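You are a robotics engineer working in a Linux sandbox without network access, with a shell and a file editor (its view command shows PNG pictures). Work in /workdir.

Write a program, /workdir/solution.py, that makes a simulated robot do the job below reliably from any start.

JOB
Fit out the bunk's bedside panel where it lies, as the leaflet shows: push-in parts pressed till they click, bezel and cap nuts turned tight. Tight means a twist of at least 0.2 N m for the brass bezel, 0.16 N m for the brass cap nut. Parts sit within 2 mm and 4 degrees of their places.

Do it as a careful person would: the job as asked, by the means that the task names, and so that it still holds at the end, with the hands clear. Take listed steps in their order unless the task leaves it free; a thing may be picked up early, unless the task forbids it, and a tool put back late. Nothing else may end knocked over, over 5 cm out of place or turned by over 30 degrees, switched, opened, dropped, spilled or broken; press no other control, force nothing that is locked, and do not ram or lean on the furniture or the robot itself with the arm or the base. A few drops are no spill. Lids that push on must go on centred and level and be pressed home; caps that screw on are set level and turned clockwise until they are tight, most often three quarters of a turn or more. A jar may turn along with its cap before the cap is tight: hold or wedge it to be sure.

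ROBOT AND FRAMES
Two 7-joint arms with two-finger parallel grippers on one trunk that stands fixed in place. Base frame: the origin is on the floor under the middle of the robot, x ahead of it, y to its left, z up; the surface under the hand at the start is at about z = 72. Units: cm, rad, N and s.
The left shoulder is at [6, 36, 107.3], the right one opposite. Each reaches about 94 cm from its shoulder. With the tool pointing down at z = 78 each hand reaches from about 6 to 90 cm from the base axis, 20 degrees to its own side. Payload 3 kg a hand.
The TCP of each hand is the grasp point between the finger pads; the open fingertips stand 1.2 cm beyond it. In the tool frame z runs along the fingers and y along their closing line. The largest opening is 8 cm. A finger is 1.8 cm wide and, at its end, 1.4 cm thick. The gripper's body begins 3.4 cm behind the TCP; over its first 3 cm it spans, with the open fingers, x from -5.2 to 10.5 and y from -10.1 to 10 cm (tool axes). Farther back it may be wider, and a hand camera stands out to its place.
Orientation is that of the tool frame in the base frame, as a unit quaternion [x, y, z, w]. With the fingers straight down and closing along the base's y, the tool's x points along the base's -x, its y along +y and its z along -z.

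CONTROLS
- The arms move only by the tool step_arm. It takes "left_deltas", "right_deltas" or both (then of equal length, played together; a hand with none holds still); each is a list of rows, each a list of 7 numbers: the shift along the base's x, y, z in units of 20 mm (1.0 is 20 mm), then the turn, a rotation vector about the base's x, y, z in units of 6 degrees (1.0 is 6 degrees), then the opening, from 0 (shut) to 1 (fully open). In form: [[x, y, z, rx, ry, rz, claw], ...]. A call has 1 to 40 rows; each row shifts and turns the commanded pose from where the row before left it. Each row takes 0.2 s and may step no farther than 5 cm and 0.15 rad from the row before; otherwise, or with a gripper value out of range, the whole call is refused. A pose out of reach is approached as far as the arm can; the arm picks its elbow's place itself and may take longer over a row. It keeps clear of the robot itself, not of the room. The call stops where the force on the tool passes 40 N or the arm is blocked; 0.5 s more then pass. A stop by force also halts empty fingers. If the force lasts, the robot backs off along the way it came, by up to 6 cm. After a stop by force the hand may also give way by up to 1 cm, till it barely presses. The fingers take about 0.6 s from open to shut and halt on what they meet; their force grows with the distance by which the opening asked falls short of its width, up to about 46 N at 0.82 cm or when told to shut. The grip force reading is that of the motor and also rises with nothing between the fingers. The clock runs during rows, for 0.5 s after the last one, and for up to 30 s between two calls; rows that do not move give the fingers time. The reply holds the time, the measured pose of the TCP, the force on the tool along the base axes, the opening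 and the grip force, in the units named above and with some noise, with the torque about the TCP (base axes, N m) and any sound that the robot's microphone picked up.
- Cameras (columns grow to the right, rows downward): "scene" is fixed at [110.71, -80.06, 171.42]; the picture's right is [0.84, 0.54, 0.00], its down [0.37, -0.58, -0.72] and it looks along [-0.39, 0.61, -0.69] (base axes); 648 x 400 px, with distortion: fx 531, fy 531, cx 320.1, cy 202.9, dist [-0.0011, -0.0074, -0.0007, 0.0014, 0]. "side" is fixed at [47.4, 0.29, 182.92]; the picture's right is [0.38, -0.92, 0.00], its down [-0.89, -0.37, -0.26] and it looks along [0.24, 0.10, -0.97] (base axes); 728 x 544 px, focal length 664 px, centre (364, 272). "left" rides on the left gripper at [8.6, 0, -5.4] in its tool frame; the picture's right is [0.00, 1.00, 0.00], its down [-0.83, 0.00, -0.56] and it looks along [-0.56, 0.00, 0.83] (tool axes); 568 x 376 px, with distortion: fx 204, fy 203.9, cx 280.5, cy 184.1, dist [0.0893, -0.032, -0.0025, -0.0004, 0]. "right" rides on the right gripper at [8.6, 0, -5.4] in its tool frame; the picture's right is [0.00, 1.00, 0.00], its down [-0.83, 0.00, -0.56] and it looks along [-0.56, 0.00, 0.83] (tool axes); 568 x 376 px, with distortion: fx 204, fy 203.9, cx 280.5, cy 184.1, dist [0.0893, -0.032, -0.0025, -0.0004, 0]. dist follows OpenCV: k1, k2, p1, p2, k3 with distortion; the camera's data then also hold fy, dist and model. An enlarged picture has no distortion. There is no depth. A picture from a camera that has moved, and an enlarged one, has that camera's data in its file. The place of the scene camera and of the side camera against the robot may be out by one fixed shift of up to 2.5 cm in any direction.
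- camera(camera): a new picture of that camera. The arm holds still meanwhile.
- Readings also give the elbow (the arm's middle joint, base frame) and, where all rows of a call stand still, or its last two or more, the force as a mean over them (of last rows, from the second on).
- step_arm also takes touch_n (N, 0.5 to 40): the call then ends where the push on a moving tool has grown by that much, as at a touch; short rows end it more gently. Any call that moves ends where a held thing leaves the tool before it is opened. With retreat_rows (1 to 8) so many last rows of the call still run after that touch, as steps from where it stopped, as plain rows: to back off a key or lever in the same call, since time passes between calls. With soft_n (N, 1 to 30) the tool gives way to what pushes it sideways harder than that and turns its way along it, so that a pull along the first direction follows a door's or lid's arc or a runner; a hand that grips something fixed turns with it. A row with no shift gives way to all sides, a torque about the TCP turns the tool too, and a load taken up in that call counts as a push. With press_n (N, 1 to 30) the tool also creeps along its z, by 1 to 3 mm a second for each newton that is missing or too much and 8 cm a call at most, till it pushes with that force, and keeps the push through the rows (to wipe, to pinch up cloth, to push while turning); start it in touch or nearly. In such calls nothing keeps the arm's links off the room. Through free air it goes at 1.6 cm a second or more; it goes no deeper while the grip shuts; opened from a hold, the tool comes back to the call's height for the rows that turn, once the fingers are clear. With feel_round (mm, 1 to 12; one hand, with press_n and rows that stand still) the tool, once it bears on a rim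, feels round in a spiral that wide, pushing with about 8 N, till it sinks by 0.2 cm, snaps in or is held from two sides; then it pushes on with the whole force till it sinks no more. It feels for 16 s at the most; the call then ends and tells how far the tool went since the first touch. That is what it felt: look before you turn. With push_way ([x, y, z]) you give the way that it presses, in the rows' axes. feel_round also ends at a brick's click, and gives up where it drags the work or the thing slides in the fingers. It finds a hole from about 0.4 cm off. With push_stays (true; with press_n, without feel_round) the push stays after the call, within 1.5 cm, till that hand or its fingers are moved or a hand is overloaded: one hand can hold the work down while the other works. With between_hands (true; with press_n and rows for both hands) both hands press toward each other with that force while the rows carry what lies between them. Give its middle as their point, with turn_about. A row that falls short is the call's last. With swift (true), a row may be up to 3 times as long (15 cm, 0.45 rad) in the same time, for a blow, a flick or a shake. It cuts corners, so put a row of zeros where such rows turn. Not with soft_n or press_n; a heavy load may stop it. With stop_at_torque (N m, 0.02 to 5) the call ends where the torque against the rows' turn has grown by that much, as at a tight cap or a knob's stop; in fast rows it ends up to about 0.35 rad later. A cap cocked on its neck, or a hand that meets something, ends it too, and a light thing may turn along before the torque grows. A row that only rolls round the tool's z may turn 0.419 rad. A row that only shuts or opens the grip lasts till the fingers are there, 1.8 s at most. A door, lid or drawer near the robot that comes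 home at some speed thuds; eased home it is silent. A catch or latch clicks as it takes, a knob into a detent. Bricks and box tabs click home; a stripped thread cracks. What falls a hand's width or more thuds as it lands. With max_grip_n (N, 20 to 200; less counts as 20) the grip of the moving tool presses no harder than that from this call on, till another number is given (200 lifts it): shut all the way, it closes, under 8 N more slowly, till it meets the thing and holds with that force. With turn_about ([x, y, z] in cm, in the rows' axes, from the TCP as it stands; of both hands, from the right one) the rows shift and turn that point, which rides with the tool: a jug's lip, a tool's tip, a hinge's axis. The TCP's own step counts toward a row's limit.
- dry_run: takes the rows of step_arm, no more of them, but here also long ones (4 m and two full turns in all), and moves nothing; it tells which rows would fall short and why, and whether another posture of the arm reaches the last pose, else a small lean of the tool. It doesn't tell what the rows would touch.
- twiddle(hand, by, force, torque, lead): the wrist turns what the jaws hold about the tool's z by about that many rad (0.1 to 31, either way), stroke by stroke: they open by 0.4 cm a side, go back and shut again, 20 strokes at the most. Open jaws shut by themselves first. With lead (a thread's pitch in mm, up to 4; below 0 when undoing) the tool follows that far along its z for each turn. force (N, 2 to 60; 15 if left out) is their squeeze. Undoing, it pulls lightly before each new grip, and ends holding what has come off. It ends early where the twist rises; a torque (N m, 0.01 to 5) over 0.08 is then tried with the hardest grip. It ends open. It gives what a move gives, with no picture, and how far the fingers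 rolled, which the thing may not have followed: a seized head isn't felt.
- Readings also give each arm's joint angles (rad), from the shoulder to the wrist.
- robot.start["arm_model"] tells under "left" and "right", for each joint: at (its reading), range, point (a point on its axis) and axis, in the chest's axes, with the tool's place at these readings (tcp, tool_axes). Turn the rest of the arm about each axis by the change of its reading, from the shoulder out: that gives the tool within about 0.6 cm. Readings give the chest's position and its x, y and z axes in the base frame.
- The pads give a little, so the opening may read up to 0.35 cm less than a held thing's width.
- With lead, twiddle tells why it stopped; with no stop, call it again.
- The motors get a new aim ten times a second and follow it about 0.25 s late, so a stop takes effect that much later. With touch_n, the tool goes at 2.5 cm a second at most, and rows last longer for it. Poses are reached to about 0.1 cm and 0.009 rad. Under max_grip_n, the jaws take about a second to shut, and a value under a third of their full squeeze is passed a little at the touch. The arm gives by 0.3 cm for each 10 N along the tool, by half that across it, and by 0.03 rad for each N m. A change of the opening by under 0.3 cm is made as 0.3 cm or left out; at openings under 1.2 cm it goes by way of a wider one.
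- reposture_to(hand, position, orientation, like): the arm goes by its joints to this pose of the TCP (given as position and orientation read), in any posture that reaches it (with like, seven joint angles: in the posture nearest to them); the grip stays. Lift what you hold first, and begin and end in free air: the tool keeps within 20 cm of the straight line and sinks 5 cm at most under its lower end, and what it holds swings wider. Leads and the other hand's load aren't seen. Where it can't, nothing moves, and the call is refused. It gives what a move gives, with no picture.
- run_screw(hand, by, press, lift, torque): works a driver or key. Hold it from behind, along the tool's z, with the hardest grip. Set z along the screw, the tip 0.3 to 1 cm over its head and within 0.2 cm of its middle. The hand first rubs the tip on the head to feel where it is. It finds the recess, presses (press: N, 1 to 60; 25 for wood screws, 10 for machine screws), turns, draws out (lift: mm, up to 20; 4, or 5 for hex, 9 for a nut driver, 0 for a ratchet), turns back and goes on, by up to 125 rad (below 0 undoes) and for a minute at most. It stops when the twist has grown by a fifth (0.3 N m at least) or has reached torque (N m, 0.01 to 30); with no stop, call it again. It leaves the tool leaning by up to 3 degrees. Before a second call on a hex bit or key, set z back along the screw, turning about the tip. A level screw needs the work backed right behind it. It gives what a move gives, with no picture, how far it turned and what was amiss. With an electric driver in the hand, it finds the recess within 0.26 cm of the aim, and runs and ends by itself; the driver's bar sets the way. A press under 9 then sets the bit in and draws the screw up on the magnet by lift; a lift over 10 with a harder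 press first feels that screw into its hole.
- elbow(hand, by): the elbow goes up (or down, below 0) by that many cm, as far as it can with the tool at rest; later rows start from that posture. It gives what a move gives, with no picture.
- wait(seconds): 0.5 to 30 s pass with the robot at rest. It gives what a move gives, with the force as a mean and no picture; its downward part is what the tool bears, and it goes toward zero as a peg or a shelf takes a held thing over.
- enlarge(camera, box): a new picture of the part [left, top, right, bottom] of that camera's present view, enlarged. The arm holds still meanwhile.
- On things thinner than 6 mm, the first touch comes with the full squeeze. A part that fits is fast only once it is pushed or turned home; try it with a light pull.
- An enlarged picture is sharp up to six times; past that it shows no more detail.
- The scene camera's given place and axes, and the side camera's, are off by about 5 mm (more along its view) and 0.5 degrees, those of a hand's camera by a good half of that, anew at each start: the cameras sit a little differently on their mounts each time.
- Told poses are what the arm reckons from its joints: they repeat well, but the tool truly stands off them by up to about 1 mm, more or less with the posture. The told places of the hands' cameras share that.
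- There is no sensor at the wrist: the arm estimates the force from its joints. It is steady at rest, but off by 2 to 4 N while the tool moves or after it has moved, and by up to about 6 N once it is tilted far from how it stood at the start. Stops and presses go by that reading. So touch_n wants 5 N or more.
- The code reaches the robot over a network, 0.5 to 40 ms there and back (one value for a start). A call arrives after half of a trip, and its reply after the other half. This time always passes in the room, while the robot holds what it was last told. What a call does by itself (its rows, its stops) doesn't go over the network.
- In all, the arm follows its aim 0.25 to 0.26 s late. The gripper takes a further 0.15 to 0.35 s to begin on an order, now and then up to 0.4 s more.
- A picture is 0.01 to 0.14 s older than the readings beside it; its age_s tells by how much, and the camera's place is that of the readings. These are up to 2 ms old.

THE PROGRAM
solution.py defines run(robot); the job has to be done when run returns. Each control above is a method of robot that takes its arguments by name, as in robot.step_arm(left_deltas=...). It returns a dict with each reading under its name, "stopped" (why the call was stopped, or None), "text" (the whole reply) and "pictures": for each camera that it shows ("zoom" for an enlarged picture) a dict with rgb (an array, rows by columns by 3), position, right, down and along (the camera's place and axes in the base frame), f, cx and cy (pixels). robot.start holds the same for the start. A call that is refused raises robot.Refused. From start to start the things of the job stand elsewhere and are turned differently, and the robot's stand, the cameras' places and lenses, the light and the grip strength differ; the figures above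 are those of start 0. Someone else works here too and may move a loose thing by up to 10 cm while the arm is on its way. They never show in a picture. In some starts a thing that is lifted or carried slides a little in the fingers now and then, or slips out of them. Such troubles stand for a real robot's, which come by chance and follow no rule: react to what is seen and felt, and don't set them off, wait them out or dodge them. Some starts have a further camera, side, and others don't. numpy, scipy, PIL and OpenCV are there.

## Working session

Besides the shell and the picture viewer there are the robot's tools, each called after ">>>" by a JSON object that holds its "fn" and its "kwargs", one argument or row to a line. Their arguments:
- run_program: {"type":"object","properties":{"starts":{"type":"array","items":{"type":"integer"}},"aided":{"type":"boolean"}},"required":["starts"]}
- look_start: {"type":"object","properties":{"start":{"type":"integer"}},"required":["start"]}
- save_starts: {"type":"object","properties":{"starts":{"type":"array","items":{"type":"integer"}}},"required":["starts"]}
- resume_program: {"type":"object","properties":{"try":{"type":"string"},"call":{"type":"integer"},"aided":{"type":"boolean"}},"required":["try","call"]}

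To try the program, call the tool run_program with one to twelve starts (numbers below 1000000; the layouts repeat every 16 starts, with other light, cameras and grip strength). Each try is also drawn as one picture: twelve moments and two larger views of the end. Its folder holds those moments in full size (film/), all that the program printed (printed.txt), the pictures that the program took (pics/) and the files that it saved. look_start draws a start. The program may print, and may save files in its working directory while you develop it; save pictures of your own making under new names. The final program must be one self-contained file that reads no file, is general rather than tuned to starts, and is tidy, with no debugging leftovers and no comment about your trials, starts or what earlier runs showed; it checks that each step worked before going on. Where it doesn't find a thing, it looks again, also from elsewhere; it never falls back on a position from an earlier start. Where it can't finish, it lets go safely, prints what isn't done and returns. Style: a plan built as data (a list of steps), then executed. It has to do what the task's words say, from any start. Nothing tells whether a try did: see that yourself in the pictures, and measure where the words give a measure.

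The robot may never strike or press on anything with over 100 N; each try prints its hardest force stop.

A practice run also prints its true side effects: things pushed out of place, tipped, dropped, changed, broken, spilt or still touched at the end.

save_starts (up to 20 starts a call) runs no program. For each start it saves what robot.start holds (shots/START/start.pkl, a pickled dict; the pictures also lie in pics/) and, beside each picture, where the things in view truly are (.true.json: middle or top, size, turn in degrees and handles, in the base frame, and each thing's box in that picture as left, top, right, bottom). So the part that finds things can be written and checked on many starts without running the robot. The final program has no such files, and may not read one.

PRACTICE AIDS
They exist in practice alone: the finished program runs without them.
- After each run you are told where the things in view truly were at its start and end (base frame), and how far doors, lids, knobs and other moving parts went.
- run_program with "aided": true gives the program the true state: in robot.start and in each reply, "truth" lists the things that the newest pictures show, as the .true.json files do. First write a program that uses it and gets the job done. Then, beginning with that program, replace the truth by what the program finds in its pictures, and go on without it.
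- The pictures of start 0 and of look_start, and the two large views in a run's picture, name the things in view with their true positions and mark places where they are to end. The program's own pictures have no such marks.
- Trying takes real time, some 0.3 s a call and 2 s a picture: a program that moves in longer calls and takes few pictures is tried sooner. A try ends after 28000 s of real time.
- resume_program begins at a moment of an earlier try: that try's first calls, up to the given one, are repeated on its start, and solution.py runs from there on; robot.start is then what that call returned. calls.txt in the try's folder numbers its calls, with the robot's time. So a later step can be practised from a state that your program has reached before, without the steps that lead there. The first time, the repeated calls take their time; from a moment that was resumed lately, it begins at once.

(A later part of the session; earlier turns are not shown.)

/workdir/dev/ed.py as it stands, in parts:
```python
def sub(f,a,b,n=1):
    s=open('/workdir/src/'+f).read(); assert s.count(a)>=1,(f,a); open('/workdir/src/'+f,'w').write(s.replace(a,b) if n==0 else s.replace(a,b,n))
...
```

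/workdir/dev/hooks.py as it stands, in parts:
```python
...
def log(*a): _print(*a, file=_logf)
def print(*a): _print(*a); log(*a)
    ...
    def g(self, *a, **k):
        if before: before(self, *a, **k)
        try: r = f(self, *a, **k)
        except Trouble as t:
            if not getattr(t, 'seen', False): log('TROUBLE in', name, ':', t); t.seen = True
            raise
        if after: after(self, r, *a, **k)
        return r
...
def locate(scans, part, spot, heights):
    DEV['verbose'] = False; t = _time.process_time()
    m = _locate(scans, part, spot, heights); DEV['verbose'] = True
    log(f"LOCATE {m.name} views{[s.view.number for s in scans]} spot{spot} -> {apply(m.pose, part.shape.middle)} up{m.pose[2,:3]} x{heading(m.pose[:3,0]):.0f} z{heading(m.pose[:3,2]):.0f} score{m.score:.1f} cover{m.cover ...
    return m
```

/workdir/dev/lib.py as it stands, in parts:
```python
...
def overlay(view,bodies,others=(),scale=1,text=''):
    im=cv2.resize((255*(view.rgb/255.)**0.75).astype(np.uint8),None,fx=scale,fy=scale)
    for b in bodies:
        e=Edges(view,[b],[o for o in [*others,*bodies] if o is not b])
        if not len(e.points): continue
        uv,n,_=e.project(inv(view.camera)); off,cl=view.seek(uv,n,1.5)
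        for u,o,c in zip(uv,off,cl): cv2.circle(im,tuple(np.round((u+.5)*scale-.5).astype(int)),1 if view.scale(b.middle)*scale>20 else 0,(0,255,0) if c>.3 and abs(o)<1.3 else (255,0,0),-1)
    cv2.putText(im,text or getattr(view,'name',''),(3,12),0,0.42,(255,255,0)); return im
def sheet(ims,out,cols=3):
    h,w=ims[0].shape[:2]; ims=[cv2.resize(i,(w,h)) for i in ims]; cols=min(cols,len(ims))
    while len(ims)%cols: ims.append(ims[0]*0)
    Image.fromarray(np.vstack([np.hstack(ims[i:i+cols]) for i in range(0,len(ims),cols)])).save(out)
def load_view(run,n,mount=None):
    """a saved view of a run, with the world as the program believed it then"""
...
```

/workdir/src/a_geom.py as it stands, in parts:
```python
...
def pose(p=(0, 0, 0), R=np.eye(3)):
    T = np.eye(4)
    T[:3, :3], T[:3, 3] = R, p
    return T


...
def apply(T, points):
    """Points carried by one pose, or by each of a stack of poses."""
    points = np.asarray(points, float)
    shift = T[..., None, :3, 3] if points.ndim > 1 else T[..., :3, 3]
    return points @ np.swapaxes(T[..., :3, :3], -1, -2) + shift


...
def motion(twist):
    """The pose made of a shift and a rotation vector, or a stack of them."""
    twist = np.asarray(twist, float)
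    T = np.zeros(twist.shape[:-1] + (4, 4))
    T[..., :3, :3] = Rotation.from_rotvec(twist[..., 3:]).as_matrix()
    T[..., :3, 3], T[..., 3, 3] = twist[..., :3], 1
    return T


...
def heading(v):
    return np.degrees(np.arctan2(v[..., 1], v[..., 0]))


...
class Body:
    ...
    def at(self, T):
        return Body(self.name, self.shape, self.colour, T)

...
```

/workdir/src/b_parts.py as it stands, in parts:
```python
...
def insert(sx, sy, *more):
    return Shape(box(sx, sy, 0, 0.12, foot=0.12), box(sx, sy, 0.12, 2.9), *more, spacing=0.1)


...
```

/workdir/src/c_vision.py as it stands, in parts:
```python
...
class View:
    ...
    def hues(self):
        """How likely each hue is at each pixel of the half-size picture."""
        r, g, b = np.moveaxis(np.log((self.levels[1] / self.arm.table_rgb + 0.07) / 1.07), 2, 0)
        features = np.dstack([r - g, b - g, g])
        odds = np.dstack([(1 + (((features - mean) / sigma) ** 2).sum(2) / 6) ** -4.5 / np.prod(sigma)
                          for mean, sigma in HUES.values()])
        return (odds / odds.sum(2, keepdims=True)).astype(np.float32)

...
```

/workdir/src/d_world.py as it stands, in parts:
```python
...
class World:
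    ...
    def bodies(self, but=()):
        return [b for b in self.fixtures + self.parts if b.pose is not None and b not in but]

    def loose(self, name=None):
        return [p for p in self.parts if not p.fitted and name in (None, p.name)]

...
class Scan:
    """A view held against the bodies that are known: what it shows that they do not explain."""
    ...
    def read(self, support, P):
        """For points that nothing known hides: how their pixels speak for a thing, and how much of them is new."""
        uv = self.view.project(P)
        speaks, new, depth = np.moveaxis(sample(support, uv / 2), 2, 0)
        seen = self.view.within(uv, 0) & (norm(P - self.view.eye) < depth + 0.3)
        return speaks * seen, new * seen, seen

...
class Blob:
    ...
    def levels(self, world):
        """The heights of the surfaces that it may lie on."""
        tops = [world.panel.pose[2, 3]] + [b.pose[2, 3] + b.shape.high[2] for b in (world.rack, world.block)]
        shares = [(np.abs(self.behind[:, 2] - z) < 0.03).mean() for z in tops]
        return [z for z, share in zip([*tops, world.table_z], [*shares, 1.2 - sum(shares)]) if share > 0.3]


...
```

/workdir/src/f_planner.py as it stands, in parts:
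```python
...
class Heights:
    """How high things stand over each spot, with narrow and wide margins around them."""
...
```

```bash
cd /workdir; cat src/c_vision.py; cat dev/lib.py dev/t_case.py; cat /tmp/plan.txt | grep -n "NO PLAN\|START"
```

```text
# ------------------------------------------------------------------ seeing

MOUNT = pose((8.6, 0, -5.4), np.array([Y, unit([-0.8276, 0, -0.5614]), unit([-0.5614, 0, 0.8276])]).T)
FINGER = [(Shape(box(1.9, 1.55, -0.7, 1.25)), pose((0, 0.72, 0))),
          (Shape(box(2.2, 1.15, -1.4, 1.2)), pose((0, 1.65, -1.55), turn(X, 29))),
          (Shape(box(2.4, 2.0, -3.6, -2.2)), pose((0, 1.95, 0)))]
PALM = Shape(box(4.6, 20.4, -10.5, -3.3))

# Log of red to green, of blue to green and of green, against the table's: the mean, then the spread.
HUES = {"table": ((0.0, 0.0, -0.1), (0.04, 0.035, 0.5)), "black": ((0.15, 0.12, -0.8), (0.05, 0.05, 0.5)),
        "white": ((0.16, 0.08, 0.5), (0.05, 0.05, 0.35)), "wood": ((0.3, -0.14, 0.3), (0.05, 0.05, 0.4)),
        "brown": ((0.37, -0.03, -0.15), (0.06, 0.05, 0.35)), "brass": ((0.33, -0.65, 0.0), (0.1, 0.25, 0.6)),
        "orange": ((0.8, -0.45, -0.3), (0.2, 0.25, 0.6)), "blue": ((-0.15, 0.5, -0.4), (0.13, 0.16, 0.6))}
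# How far a hue in the picture speaks for a thing of a colour; hues that are not named speak against it.
SHOWS = {"black": {"black": 1, "white": -0.3}, "white": {"white": 1, "black": 0.2},
         "metal": {"white": 1, "brass": 1, "wood": 0.5, "black": 0.2, "table": -0.1},
         "wood": {"wood": 1, "brown": 0.3, "brass": 0}, "brown": {"brown": 1, "wood": -0.2, "black": -0.3},
         "brass": {"brass": 1, "wood": 0.3, "white": 0}, "orange": {"orange": 1, "brown": 0},
         "blue": {"blue": 1, "black": 0}, "table": {"table": 1},
         "rack": {"black": 1, "wood": 0.3, "brown": 0.3, "white": 0, "brass": 0},
         "panel": {"wood": 1, "white": 0, "brown": 0, "brass": 0},
         "paper": {"white": 1, "wood": 0.5, "black": 0.5, "brown": 0.3, "brass": 0.3}}
SPEAKS = {colour: np.array([hues.get(hue, -1) for hue in HUES], np.float32) for colour, hues in SHOWS.items()}


def camera_pose(picture):
    axes = np.array([picture["right"], picture["down"], picture["along"]]).T
    return pose(picture["position"], Rotation.from_matrix(axes).as_matrix())


def sample(image, uv):
    uv = uv.astype(np.float32)
    return cv2.remap(image, uv[..., 0], uv[..., 1], cv2.INTER_LINEAR, borderMode=cv2.BORDER_REPLICATE)


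class View:
    """A picture of a hand's camera, with the place of the hand and of its fingers."""

    def __init__(self, picture, arm):
        self.arm, self.rgb, self.focal = arm, picture["rgb"], picture["f"]
        self.centre = np.array([picture["cx"] - 0.5, picture["cy"]])
        self.size = np.array(self.rgb.shape[1::-1])
        self.tool = shifted(camera_pose(picture) @ inv(MOUNT), arm.told_offset)
        sides = [self.tool @ pose(R=turn(Z, a)) @ pose(arm.opening / 2 * Y) for a in (0, 180)]
        self.hand = [Body("hand", shape, "hand", side @ T) for side in sides for shape, T in FINGER]
        self.hand.append(Body("hand", PALM, "hand", self.tool))

    @property
    def camera(self):
        return self.tool @ self.arm.mount

    @property
    def eye(self):
        return self.camera[:3, 3]

    def pixel(self, P):
        """The pixels of points given in the camera's frame."""
        return P[..., :2] / np.maximum(P[..., 2:], 0.1) * self.focal + self.centre

    def project(self, P):
        return self.pixel(apply(inv(self.camera), P))

    def within(self, uv, margin=4):
        return ((uv > margin) & (uv < self.size - 1 - margin)).all(-1)

    def rays(self, uv):
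        return unit(np.c_[(uv - self.centre) / self.focal, np.ones(len(uv))]) @ self.camera[:3, :3].T

    def on_level(self, uv, z):
        """Where the rays of pixels meet a height."""
        rays = self.rays(np.atleast_2d(uv))
        return self.eye + rays * (z - self.eye[2]) / np.minimum(rays[:, 2:], -1e-3)

    def scale(self, P):
        """Pixels to the centimetre at a point."""
        return self.focal / max(apply(inv(self.camera), P)[2], 3.0)

    def sees(self, P, bodies):
        """Which points lie in the picture with nothing before them."""
        seen = self.within(self.project(P))
        rays, reach = unit(P - self.eye), norm(P - self.eye)
        for body in [*bodies, *self.hand]:
            if seen.any():
                seen[seen] = body.cast(self.eye, rays[seen]) > reach[seen] - 0.05
        return seen

    @cached_property
    def levels(self):
        """The picture at full, half, quarter and eighth size."""
        images = [self.rgb.astype(np.float32)]
        for _ in range(3):
            images.append(cv2.pyrDown(images[-1]))
        return [cv2.GaussianBlur(images[0], (0, 0), 1.0), *images[1:]]

    @cached_property
    def grain(self):
        """The steps in colour that noise and texture alone make, at each level."""
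        return [0.5 + np.median(norm(image[1:] - image[:-1])) for image in self.levels]

    @cached_property
    def flows(self):
        """How clearly an edge runs at each pixel, as a vector of twice the angle of its normal."""
        flows = []
        for image, grain in zip(self.levels, self.grain):
            gy, gx = np.gradient(image, axis=(0, 1))
            flow = np.dstack([(gx * gx - gy * gy).sum(2), (2 * gx * gy).sum(2)])
            flow /= (gx * gx + gy * gy).sum(2, keepdims=True) + (4 * grain) ** 2
            flows.append(cv2.GaussianBlur(flow, (0, 0), 0.7))
        return flows

    @cached_property
    def hues(self):
        """How likely each hue is at each pixel of the half-size picture."""
        r, g, b = np.moveaxis(np.log((self.levels[1] / self.arm.table_rgb + 0.07) / 1.07), 2, 0)
        features = np.dstack([r - g, b - g, g])
        odds = np.dstack([(1 + (((features - mean) / sigma) ** 2).sum(2) / 6) ** -4.5 / np.prod(sigma)
                          for mean, sigma in HUES.values()])
        return (odds / odds.sum(2, keepdims=True)).astype(np.float32)

    def seek(self, uv, normal, blur):
        """For points on edges: how far along its normal each finds an edge, and how clear that is."""
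        level = int(np.clip(np.log2(blur / 2.5), 0, 3))
        size, steps = 2 ** level, np.arange(-2.5 * blur / 2 ** level - 1.5, 2.5 * blur / 2 ** level + 1.6, 0.5)
        line = uv[:, None] / size + steps[:, None] * normal[:, None]
        tangent = normal[:, None, ::-1] * [1, -1]
        profile = sum(sample(self.levels[level], line + k * tangent) for k in (-2, -1, 0, 1, 2)) / 5
        slope = norm(profile[:, 2:] - profile[:, :-2])
        before, here, after, steps = slope[:, :-2], slope[:, 1:-1], slope[:, 2:], steps[2:-2]
        peaks = here * (here >= before) * (here > after)
        best = np.arange(len(uv)), np.argmax(np.sqrt(peaks) * np.exp(-0.5 * (steps * size / blur) ** 2), 1)
        bend = np.minimum(before[best] - 2 * here[best] + after[best], -1e-6)
        offset = size * (steps[best[1]] + np.clip(0.25 * (before[best] - after[best]) / bend, -0.5, 0.5))
        return offset, np.clip((peaks[best] / self.grain[level] - 1.0) / 2.5, 0, 1)


class Edges:
    """The edges of some bodies that a view should show, in the camera's frame."""

    def __init__(self, view, bodies, others):
        points, tangents = [], []
        for body in bodies:
            P, D = body.shape.outline(apply(inv(body.pose), view.eye))
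            points.append(apply(body.pose, P))
            tangents.append(D @ body.pose[:3, :3].T * body.shape.spacing)
        P, D = np.vstack(points), np.vstack(tangents)
        seen = view.sees(P, [*bodies, *others])
        self.view, self.points, self.ends = view, P[seen], P[seen] + 0.01 * D[seen]

    def project(self, to_camera):
        """Pixels, normals and lengths in the picture."""
        uv = self.view.pixel(apply(to_camera, self.points))
        step = self.view.pixel(apply(to_camera, self.ends)) - uv
        return uv, unit(step[..., ::-1] * [-1, 1]), 100 * norm(step)


@dataclass
class Fit:
    """How bodies have to move to lie on the edges in some pictures, and how well they then do."""
    move: np.ndarray
    twist: np.ndarray
    length: float       # pixels of edge that should show
    found: float        # pixels of edge that do
    doubt: np.ndarray   # what is left of the spread of the twist

    @property
    def quality(self):
        return self.found / (self.length + 20)

    @property
    def evidence(self):
        return self.found - 0.35 * self.length


def twist_spread(shift, degrees):
    return np.r_[np.broadcast_to(shift, 3), np.radians(np.broadcast_to(degrees, 3))] + 1e-6


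class Fitter:
    """Moves bodies together, by a twist in a given frame, until their edges lie on those of the pictures.

    With twelve spreads instead of six, the camera's mount is fitted as well.
    """

    def __init__(self, views, bodies, others, frame, sigma):
        self.views, self.bodies, self.others, self.frame, self.sigma = views, bodies, others, frame, sigma
        self.scale = max(view.scale(frame[:3, 3]) for view in views)
        self.lever = min(max(body.shape.radius for body in bodies), 12.0)

    def move(self, twist):
        return self.frame @ motion(twist[..., :6]) @ inv(self.frame)

    def to_camera(self, view, twist, since):
        camera = view.camera @ motion(twist[6:]) if len(self.sigma) > 6 else view.camera
        return inv(camera) @ self.move(twist) @ inv(self.move(since))

    def edges(self, twist):
        bodies = [body.at(self.move(twist) @ body.pose) for body in self.bodies]
        return [e for e in (Edges(view, bodies, self.others) for view in self.views) if len(e.points)]

    def unsure(self, sigma):
        """How many pixels edges may be off at such a spread."""
        return self.scale * np.hypot(sigma[:3].max(), 0.7 * self.lever * sigma[3:6].max())

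    def settle(self, twist, blur):
        """Least squares on the nearest edges, looked for ever more narrowly."""
        blurs = np.r_[np.geomspace(np.clip(blur, 2, 30), 1.5, 7), 1.5, 1.5]
        steps = 1e-4 * np.eye(len(twist))
        for i, blur in enumerate(blurs):
            if i % 3 == 0:
                since, edges = twist, self.edges(twist)
            normal, side, length, found = np.diag(self.sigma ** -2), -twist / self.sigma ** 2, 0, 0
            for edge in edges:
                uv, n, pixels = edge.project(self.to_camera(edge.view, twist, since))
                offset, clear = edge.view.seek(uv, n, blur)
                moved = np.array([self.to_camera(edge.view, twist + step, since) for step in steps])
                J = ((edge.view.pixel(apply(moved, edge.points)) - uv) * n).sum(2) / 1e-4
                weight = clear * np.minimum(pixels / (3 * blur), 1) / (1 + (offset / (0.7 * blur)) ** 2) ** 2
                weight *= 60 / (60 + weight.sum())  # errors along one edge are not independent
                normal = normal + J * weight @ J.T / blur ** 2
                side = side + J @ (weight * offset) / blur ** 2
                length += pixels.sum()
                found += (pixels * clear * np.exp(-0.5 * (offset / 1.3) ** 2)).sum()
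            twist = twist + np.linalg.solve(normal, side)
        return Fit(self.move(twist), twist, length, found, np.sqrt(np.diag(np.linalg.inv(normal))))

    def flow(self, edges, twists, blur):
        """How well the edges run along those of the pictures for each of many twists."""
        level, total = int(np.clip(np.log2(blur / 1.5), 0, 3)), 0
        for edge in edges:
            to_camera = inv(edge.view.camera)
            _, n, pixels = edge.project(to_camera)
            some = slice(None, None, len(n) // 200 + 1)
            uv = edge.view.pixel(apply(to_camera @ self.move(twists), edge.points[some]))
            wanted = np.c_[n[:, 0] ** 2 - n[:, 1] ** 2, 2 * n[:, 0] * n[:, 1]] * pixels[:, None]
            total = total + (sample(edge.view.flows[level], uv / 2 ** level) * wanted[some]).sum((1, 2))
        return total + np.zeros(len(twists))

    def guesses(self, count=3):
        """The most promising of many twists drawn from the spread."""
        random, edges = np.random.default_rng(0), self.edges(np.zeros(6))
        blur, sigma = self.unsure(self.sigma) / 3, self.sigma * 1.3
        twists = random.normal(size=(1500, 6)) * sigma
        scores, best = self.flow(edges, twists, blur), []
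        for _ in range(count):
            twist = twists[np.argmax(scores)]
            scores[norm((twists - twist)[:, :3] / sigma[:3]) < 0.7] = -np.inf
            for shrink in (3, 6):
                near = twist + random.normal(size=(250, 6)) * sigma / shrink
                twist = near[np.argmax(self.flow(edges, near, blur * 2 / shrink))]
            best.append(twist)
        return best

    def best(self):
        blur = self.unsure(self.sigma)
        fits = [self.settle(np.zeros(len(self.sigma)), blur)]
        if len(self.sigma) == 6 and blur > 3:
            fits += [self.settle(twist, blur / 4) for twist in self.guesses()]
        return max(fits, key=lambda fit: fit.evidence - 0.01 * fit.length * ((fit.twist / self.sigma) ** 2).sum() / 2)
"""development helpers: load the modules into one namespace, load saved pictures"""
import glob, pickle, json, sys, time
from types import SimpleNamespace
from PIL import Image
for _f in sorted(glob.glob('/workdir/src/*.py')):
    exec(compile(open(_f).read(), _f, 'exec'), globals())
np.set_printoptions(precision=3, suppress=True, linewidth=170)
YC=[6.5,16.5,6.5,-8.5,6.5,-8.5,-13.5,6.5,1.5,-8.5,-3.5,-3.5,-3.5,-3.5,-3.5,1.5]
def start_of(s): return pickle.load(open(f'/workdir/shots/{s}/start.pkl','rb'))
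def fake_arms(s):
    D=start_of(s); out={}
    for h in ('left','right'):
        out[h]=SimpleNamespace(name=h,mount=MOUNT.copy(),opening=8,told_offset=D[h+'_position']-(camera_pose(D['pictures'][h])@inv(MOUNT))[:3,3],white=np.ones(3))
    return out
def old_view(f,arms):
    d=pickle.load(open(f+'.pkl','rb')); d['rgb']=np.array(Image.open(f+'.png').convert('RGB')); a=arms[d['cam']]; a.opening=d[d['cam']+'_w']
    v=View(d,a); v.name=f.split('/')[-1]; return v
def truth_of(s):
    out=[]
    for c in ('scene','side','left','right'):
        try: T=json.load(open(f'/workdir/shots/{s}/pics/000_{c}.true.json'))['things']
        except FileNotFoundError: continue
        for t in T:
            if not any(u['name']==t['name'] and u['centre']==t['centre'] for u in out): out.append(t)
    return out
def true_pose(t):
    k=KINDS[t['name']]; R=turn(Z,t['yaw'])@(turn(Y,-90) if t['tilt']>45 else np.eye(3))
    z=t['foot_top_z'][0]-(k.shape.hull@R.T)[:,2].min()
    return pose([*(np.array(t['centre'])-R@k.shape.middle)[:2],z],R)
def overlay(view,bodies,others=(),scale=1,text=''):
    im=cv2.resize((255*(view.rgb/255.)**0.75).astype(np.uint8),None,fx=scale,fy=scale)
    for b in bodies:
        e=Edges(view,[b],[o for o in [*others,*bodies] if o is not b])
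        if not len(e.points): continue
        uv,n,_=e.project(inv(view.camera)); off,cl=view.seek(uv,n,1.5)
        for u,o,c in zip(uv,off,cl): cv2.circle(im,tuple(np.round((u+.5)*scale-.5).astype(int)),1 if view.scale(b.middle)*scale>20 else 0,(0,255,0) if c>.3 and abs(o)<1.3 else (255,0,0),-1)
    cv2.putText(im,text or getattr(view,'name',''),(3,12),0,0.42,(255,255,0)); return im
def sheet(ims,out,cols=3):
    h,w=ims[0].shape[:2]; ims=[cv2.resize(i,(w,h)) for i in ims]; cols=min(cols,len(ims))
    while len(ims)%cols: ims.append(ims[0]*0)
    Image.fromarray(np.vstack([np.hstack(ims[i:i+cols]) for i in range(0,len(ims),cols)])).save(out)
def load_view(run,n,mount=None):
    """a saved view of a run, with the world as the program believed it then"""
    f=glob.glob(f'/workdir/runs/{run}*/v{n:03d}.pkl')[0]; d=pickle.load(open(f,'rb'))
    arm=SimpleNamespace(name=d['arm'],mount=d['mount'] if mount is None else mount,opening=d['opening'],told_offset=np.zeros(3),table_rgb=d['table_rgb'],grip=d['grip'])
    cam=d['tool']@MOUNT
    v=View(dict(rgb=np.array(Image.open(f[:-4]+'.png').convert('RGB')),f=d['focal'],cx=d['centre'][0]+.5,cy=d['centre'][1],position=cam[:3,3],right=cam[:3,0],down=cam[:3,1],along=cam[:3,2]),arm)
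    v.name=f"{run} v{n} {d['tag']}"; v.d=d; w=World(); w.table_z=d['table_z']
    for k,T in d['fixtures'].items(): getattr(w,k).pose=T
    for p,(T,fit) in zip(w.parts,d['parts']): p.pose,p.step=T,(PLAN[w.parts.index(p)] if fit else None)
    v.held=None if d['held'] is None else w.parts[d['held']]
    if v.held: v.held.pose=v.tool@d['grip']
    return v,w
from t_plan import *
import pickle
def state_world(path):
    d=pickle.load(open(path,'rb')); w=World(); w.table_z=d['table_z']
    for k,T in d['fixtures'].items(): getattr(w,k).pose=T
    for p,(T,f) in zip(w.parts,d['parts']): p.pose,p.step=T,(min([s for s in PLAN if s.part==p.name],key=lambda s:norm((w.panel.pose@s.seat-T)[:3,3])) if f else None)
    return w
def upto(w,n):
    for p,st in list(zip(w.parts,PLAN))[:n]: p.pose=w.panel.pose@st.seat; p.step=st
    return w
def chain(w,arms,p,st):
    for i in range(5):
        t=time.time(); m=Planner(w,arms,p,st).plan()
        if m is None: print('  NO PLAN',p.name,p.middle,f'{time.time()-t:.1f}s'); return False
        print(' ',p.name[-12:].ljust(12),describe(m,p),f'roll{np.degrees(np.arcsin((p.pose@m.grasp)[2,1])):.0f} {time.time()-t:.1f}s'); p.pose=m.goal
        if m.place.step: return True
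def topview(w,out,box=(45,105,-65,65),extra=()):
    H=Heights(w); a=cells_of(np.array([box[0],box[2],0.])); b=cells_of(np.array([box[1],box[3],0.]))
    im=cv2.applyColorMap(np.clip((H.exact[a[0]:b[0],a[1]:b[1]]-w.table_z)*25,0,255).astype(np.uint8),cv2.COLORMAP_TURBO)[::-1,::-1,::-1]
    return np.ascontiguousarray(im)
if __name__=='__main__':
    w=state_world('../runs/023_start1/s17.state'); chain(w,arms_of(1),w.loose('peg')[0],PLAN[17]); ims=[topview(state_world('../runs/023_start1/s17.state'),0)]
    w=state_world('../runs/023_start9/s7.state'); ims.append(topview(w,0)); chain(w,arms_of(9),w.loose('opal lens')[0],PLAN[7])
    w=upto(true_world(10),13); ims.append(topview(w,0)); chain(w,arms_of(10),w.parts[13],PLAN[13])
    for s in (13,15):
        w=upto(true_world(s),6); ims.append(topview(w,0)); chain(w,arms_of(s),w.parts[6],PLAN[6])
    sheet([cv2.resize(i,None,fx=.65,fy=.65) for i in ims],'/tmp/a.png',2)
1:START 3
11:START 6
22:START 9
35:START 10
42:START 13
50:START 15
```

```bash
cd /workdir/dev; python - <<'E'
from ed import *
sub('a_geom','''    T[..., :3, :3] = Rotation.from_rotvec(twist[..., 3:]).as_matrix()
''','''    T[..., :3, :3] = Rotation.from_rotvec(twist[..., 3:].reshape(-1, 3)).as_matrix().reshape(T[..., :3, :3].shape)
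''')
E
cat ed.py; grep -n "reshape(T" ../src/a_geom.py; for s in 0 2 4 7; do echo == $s; grep -A14 DROPPED ../runs/028_start$s/log.txt | cut -c1-190 | grep -v "^   #.* step" ; done
```

```text
def sub(f,a,b,n=1):
    s=open('/workdir/src/'+f).read(); assert s.count(a)>=1,(f,a); open('/workdir/src/'+f,'w').write(s.replace(a,b) if n==0 else s.replace(a,b,n))
def span(f,a,b,new):
    """replace from the start of a up to the start of b (or the end)"""
    s=open('/workdir/src/'+f).read(); i=s.index(a); j=len(s) if b is None else s.index(b,i+1); open('/workdir/src/'+f,'w').write(s[:i]+new+s[j:])
== 0
DROPPED mounting frame at [73.04 -9.33 79.66]
   TRUE mounting frame [72.9, -9.4, 76.8] yaw-161.0 tilt0 z[75.1, 78.5] 
TROUBLE in enter : the right arm was stopped: the held thing left the tool
RECOVER
FORGET mounting frame [73.05 -9.33 79.66]
   #112 v056 r zoom1.0 
   #113 v057 r zoom3.0 
      identify orange 56 at[73.46 -9.29 75.04]: mounting frame [72.93 -9.3  76.84] up[ 0. -0.  1.] x-161 z-16 score117.7 cover0.89 q0.94 sight1.00 good=True 6.6s
FORGET mounting frame [72.93 -9.3  76.84]
   #115 v058 r zoom2.2 
== 2
DROPPED dimmer insert at [80.23 -7.15 79.19]
   TRUE dimmer insert [79.1, -7.0, 76.3] yaw162.0 tilt90 z[75.1, 77.5] 
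TROUBLE in carry : the right arm was stopped: the held thing left the tool
RECOVER
FORGET dimmer insert [80.23 -7.15 79.19]
   #93 v053 r zoom1.0 
   #94 v054 r zoom6.3 
      identify black 15 at[ 87.62 -33.24  71.99]: dimmer knob [ 87.56 -32.24  72.77] up[-0. -0.  1.] x0 z75 score15.1 cover0.65 q0.84 sight0.99 good=True 1.2s
   #95 v055 r zoom6.0 
      identify black 3 at[78.67 -7.59 75.14]: dimmer insert [79.15 -7.07 76.32] up[ 1. -0.  0.] x138 z-60 score16.6 cover0.12 q0.93 sight0.99 good=True 1.8s
FORGET dimmer insert [79.15 -7.07 76.32]
== 4
DROPPED mounting frame at [ 80.67 -25.32  79.84]
   TRUE mounting frame [80.6, -25.3, 75.5] yaw160.0 tilt0 z[73.8, 77.2] 
TROUBLE in enter : the right arm was stopped: the held thing left the tool
RECOVER
FORGET mounting frame [ 80.67 -25.32  79.84]
   #99 v059 r zoom1.0 
   #100 v060 r zoom3.3 
      identify orange 67 at[ 81.95 -25.79  72.91]: mounting frame [ 80.7  -25.32  75.58] up[ 0. -0.  1.] x160 z-32 score121.5 cover0.98 q0.93 sight1.00 good=True 7.1s
FORGET mounting frame [ 80.7  -25.32  75.58]
   #102 v061 r zoom2.4 
== 7
DROPPED mounting frame at [ 66.02 -21.55  79.72]
   TRUE mounting frame [68.7, -20.5, 73.7] yaw-58.0 tilt0 z[72.0, 75.4] 
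TROUBLE in enter : the right arm was stopped: the held thing left the tool
RECOVER
FORGET mounting frame [ 66.02 -21.55  79.72]
   #98 v059 r zoom1.0 
   #99 v060 r zoom3.9 
      identify orange 65 at[ 69.08 -19.17  72.03]: mounting frame [ 68.68 -20.46  73.7 ] up[-0.  0.  1.] x-58 z-128 score130.4 cover0.98 q0.91 sight1.00 good=True 4.0s
FORGET mounting frame [ 68.68 -20.46  73.7 ]
   #101 v061 r zoom2.2 Traceback (most recent call last):
  File "<stdin>", line 2, in <module>
  File "/workdir/dev/ed.py", line 2, in sub
    s=open('/workdir/src/'+f).read(); assert s.count(a)>=1,(f,a); open('/workdir/src/'+f,'w').write(s.replace(a,b) if n==0 else s.replace(a,b,n))
      ~~~~^^^^^^^^^^^^^^^^^^^
FileNotFoundError: [Errno 2] No such file or directory: '/workdir/src/a_geom'
```

```bash
cd /workdir/dev; python - <<'E'
from ed import *
sub('a_geom.py','''    T[..., :3, :3] = Rotation.from_rotvec(twist[..., 3:]).as_matrix()
''','''    T[..., :3, :3] = Rotation.from_rotvec(twist[..., 3:].reshape(-1, 3)).as_matrix().reshape(T[..., :3, :3].shape)
''')
E
cat > t_loc.py <<'E'
from lib import *
def test(run,ns,name,spot=None):
    vs=[load_view(run,n) for n in ns]; w=vs[-1][1]; views=[v for v,_ in vs]
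    p=[p for p in w.loose(name) if p.pose is None][0]
    t=time.time(); scans=[Scan(v,w) for v in views]; m=locate(scans,p,np.array(spot,float),Heights(w))
    print(run,name,apply(m.pose,p.shape.middle),'up',m.pose[2,:3],f'x{heading(m.pose[:3,0]):.0f} z{heading(m.pose[:3,2]):.0f} score{m.score:.1f} cover{m.cover:.2f} q{m.quality:.2f} {time.time()-t:.1f}s')
    return [overlay(v,[p.at(m.pose)],w.bodies()) for v in views]
if __name__=='__main__':
    ims=test('028_start0',(58,59,60),'mounting frame',(72.9,-9.3,76.8))+test('028_start2',(56,57,58),'dimmer insert',(79.1,-7,76.3))+test('028_start4',(61,62,63),'mounting frame',(80.7,-25.3,75.6))+test('028_start7',(61,62,63),'mounting frame',(68.7,-20.5,73.7))
    sheet([cv2.resize(i,None,fx=.7,fy=.7) for i in ims],'/tmp/a.png',3)
E
python t_loc.py
```

```text
028_start0 mounting frame [72.904 -9.519 76.72 ] up [-0.002  0.99  -0.142] x19 z-71 score61.6 cover0.92 q0.35 11.9s
028_start2 dimmer insert [79.048 -6.857 75.702] up [ 0.001  0.002 -1.   ] x-60 z-116 score5.7 cover0.26 q0.42 10.6s
028_start4 mounting frame [ 80.678 -25.305  75.555] up [ 0.001 -0.     1.   ] x160 z-37 score120.2 cover0.98 q0.83 12.0s
028_start7 mounting frame [ 68.72  -20.839  75.105] up [ 0.319  0.284 -0.904] x124 z79 score57.6 cover0.93 q0.29 11.8s
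```

View /tmp/a.png

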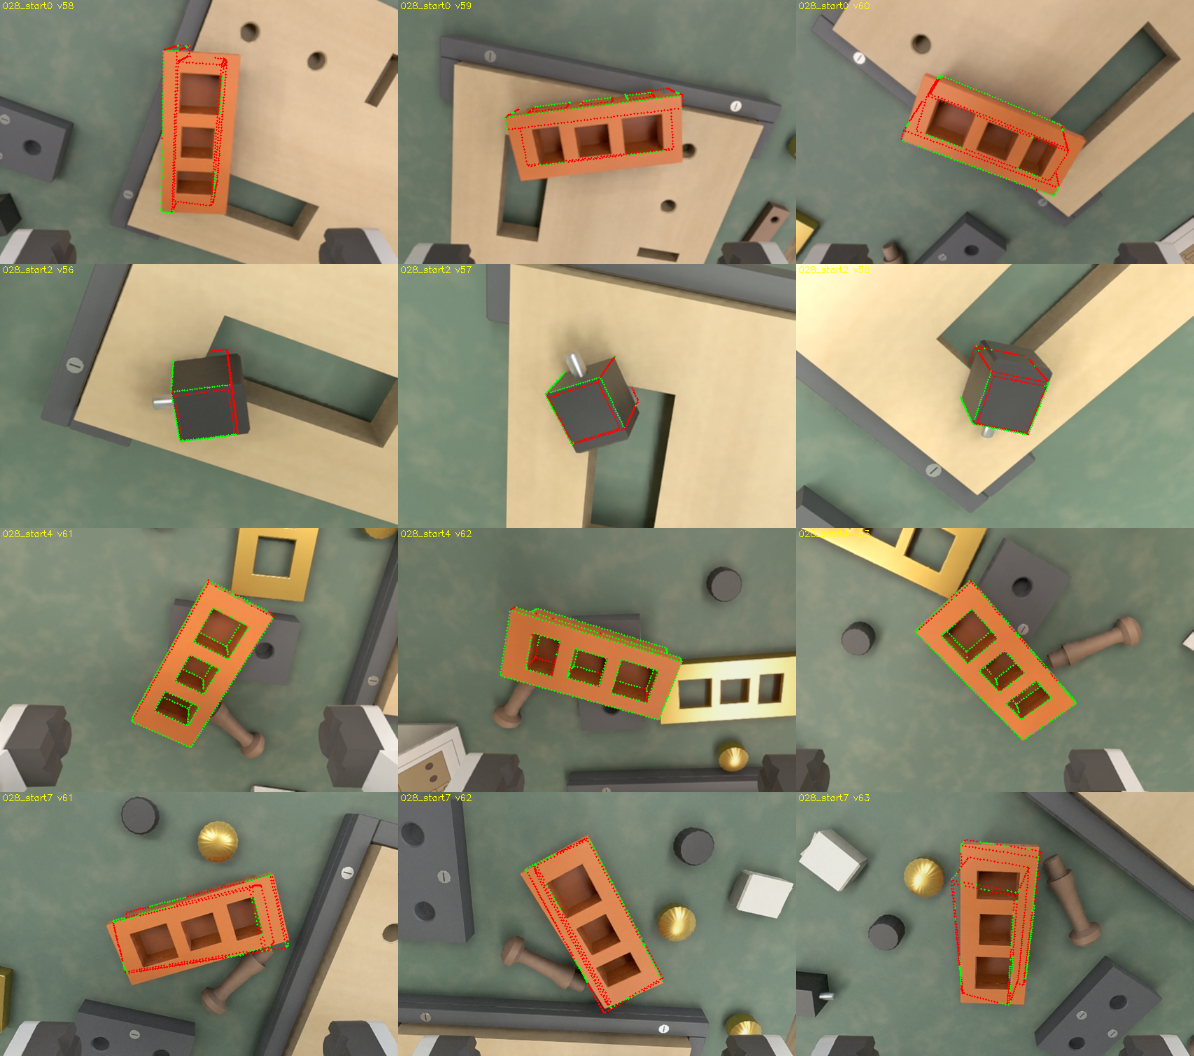

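```bash
cd /workdir/dev; cat > t_hue.py <<'E'
from lib import *
COL=np.array([(0,160,0),(30,30,30),(255,255,255),(230,200,140),(130,70,30),(255,220,0),(255,100,0),(0,0,255)])
ims=[]
for a in sys.argv[1:]:
    run,n=a.split(':'); v,w=load_view(run,int(n)); ims+=[v.rgb,(v.hues@COL).astype(np.uint8)]
sheet([cv2.resize(i,(380,252)) for i in ims],'/tmp/a.png',4)
E
python t_hue.py 028_start2:56 028_start2:57 028_start2:58 028_start2:53; python - <<'E'
import sys; sys.path.insert(0,'/workdir/dev')
from lib import *
v,w=load_view('028_start2',56)
for uv in ((290,215),(290,160),(340,190),(90,220)):
    px=v.levels[1][uv[1]//2,uv[0]//2]; r,g,b=np.log((px/v.arm.table_rgb+.07)/1.07); print(px,v.arm.table_rgb,r-g,b-g,g)
E
```

```text
[43.191 44.164 40.691] [119.716 141.011 111.653] 0.11705607 0.12552345 -1.0268656
[48.598 41.75  30.145] [119.716 141.011 111.653] 0.26245242 -0.07394314 -1.0725703
[46.629 46.758 42.723] [119.716 141.011 111.653] 0.13469863 0.119660735 -0.9799806
[66.137 68.141 66.191] [119.716 141.011 111.653] 0.11788535 0.1807481 -0.6596394
```

View /tmp/a.png

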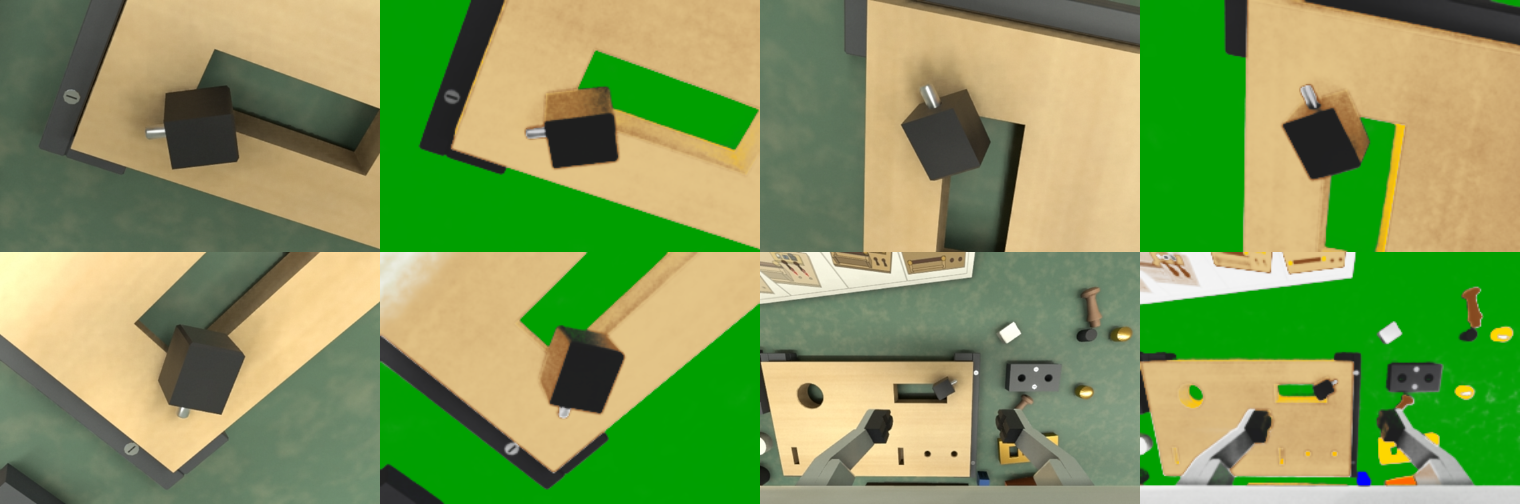

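```bash
cd /workdir; for f in runs/0{1,2}*/log.txt; do python - "$f" <<'E'
import sys,re
f=sys.argv[1]; L=open(f).read().split('\n'); n=0; name=''; ev=[]
if '028_' in f: sys.exit()
for l in L:
    if l.startswith('MOVE'): n+=1; name=l[5:].split(' g[')[0]
    if 'left the tool' in l and l.startswith('   #'): ev.append(f"DROP m{n} {name}")
    if l.startswith('SLID'): ev.append(f"slid m{n} {name[:-2]} "+re.sub(r' +',' ',l[l.index('['):l.index(']')+1]))
if n>3: print(f.split('/')[1],n,'; '.join(ev))
E
done; cat dev/slides.py | head -20
```

```text
010_start0 9 
011_start0 4 
013_start0 27 
023_start1 24 
023_start11 37 DROP m23 peg r
023_start12 31 DROP m8 charging insert r
023_start14 29 
023_start2 29 
023_start3 16 DROP m1 mounting frame r
023_start4 25 
023_start5 15 
023_start6 29 
023_start7 27 
023_start8 34 
023_start9 11 
024_start14 4 
025_start16 31 DROP m2 mounting frame r
025_start17 24 DROP m10 dimmer insert r
025_start19 20 DROP m5 charging insert r; DROP m20 ledge board l
025_start21 31 
025_start25 15 
025_start26 7 DROP m7 dimmer insert r
025_start29 20 DROP m20 ledge board l
025_start31 27 DROP m4 rocker insert r
import sys,re,glob,numpy as np
for f in sorted(sum((glob.glob(f'/workdir/runs/{r}_start*/log.txt') for r in sys.argv[1:]),[])):
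    L=open(f).read().split('\n'); out=[]; mv=0
    for i,l in enumerate(L[:-3]):
        mv+=l.startswith('MOVE')
        if 'zoom' in l and 'fit [' in L[i+1] and 'fit [' in L[i+2] and L[i+1].split('shift')[0]==L[i+2].split('shift')[0] and not any(k in L[i+3]+L[i+4] for k in ('doubts','seated')):
            g=lambda l:(np.array(re.search(r'shift\[(.*?)\]',l)[1].split(),float),np.array(re.search(r'turn\[(.*?)\]',l)[1].split(),float),float(re.search(r' q(\S+)',l)[1]))
            a,b=g(L[i+1]),g(L[i+2]); c=b if b[2]>a[2]+0.12 else a
            if np.linalg.norm(c[0])>0.25 or abs(c[1][1])>4 or c[2]<0.45: out.append(f"m{mv} {L[i+1].split(chr(39))[1][-8:]} {l.split()[1]} d{c[0][0]:.1f},{c[0][2]:.1f} r{c[1][1]:.0f} q{c[2]}")
    print(f.split('/')[3][4:],'; '.join(out))
```

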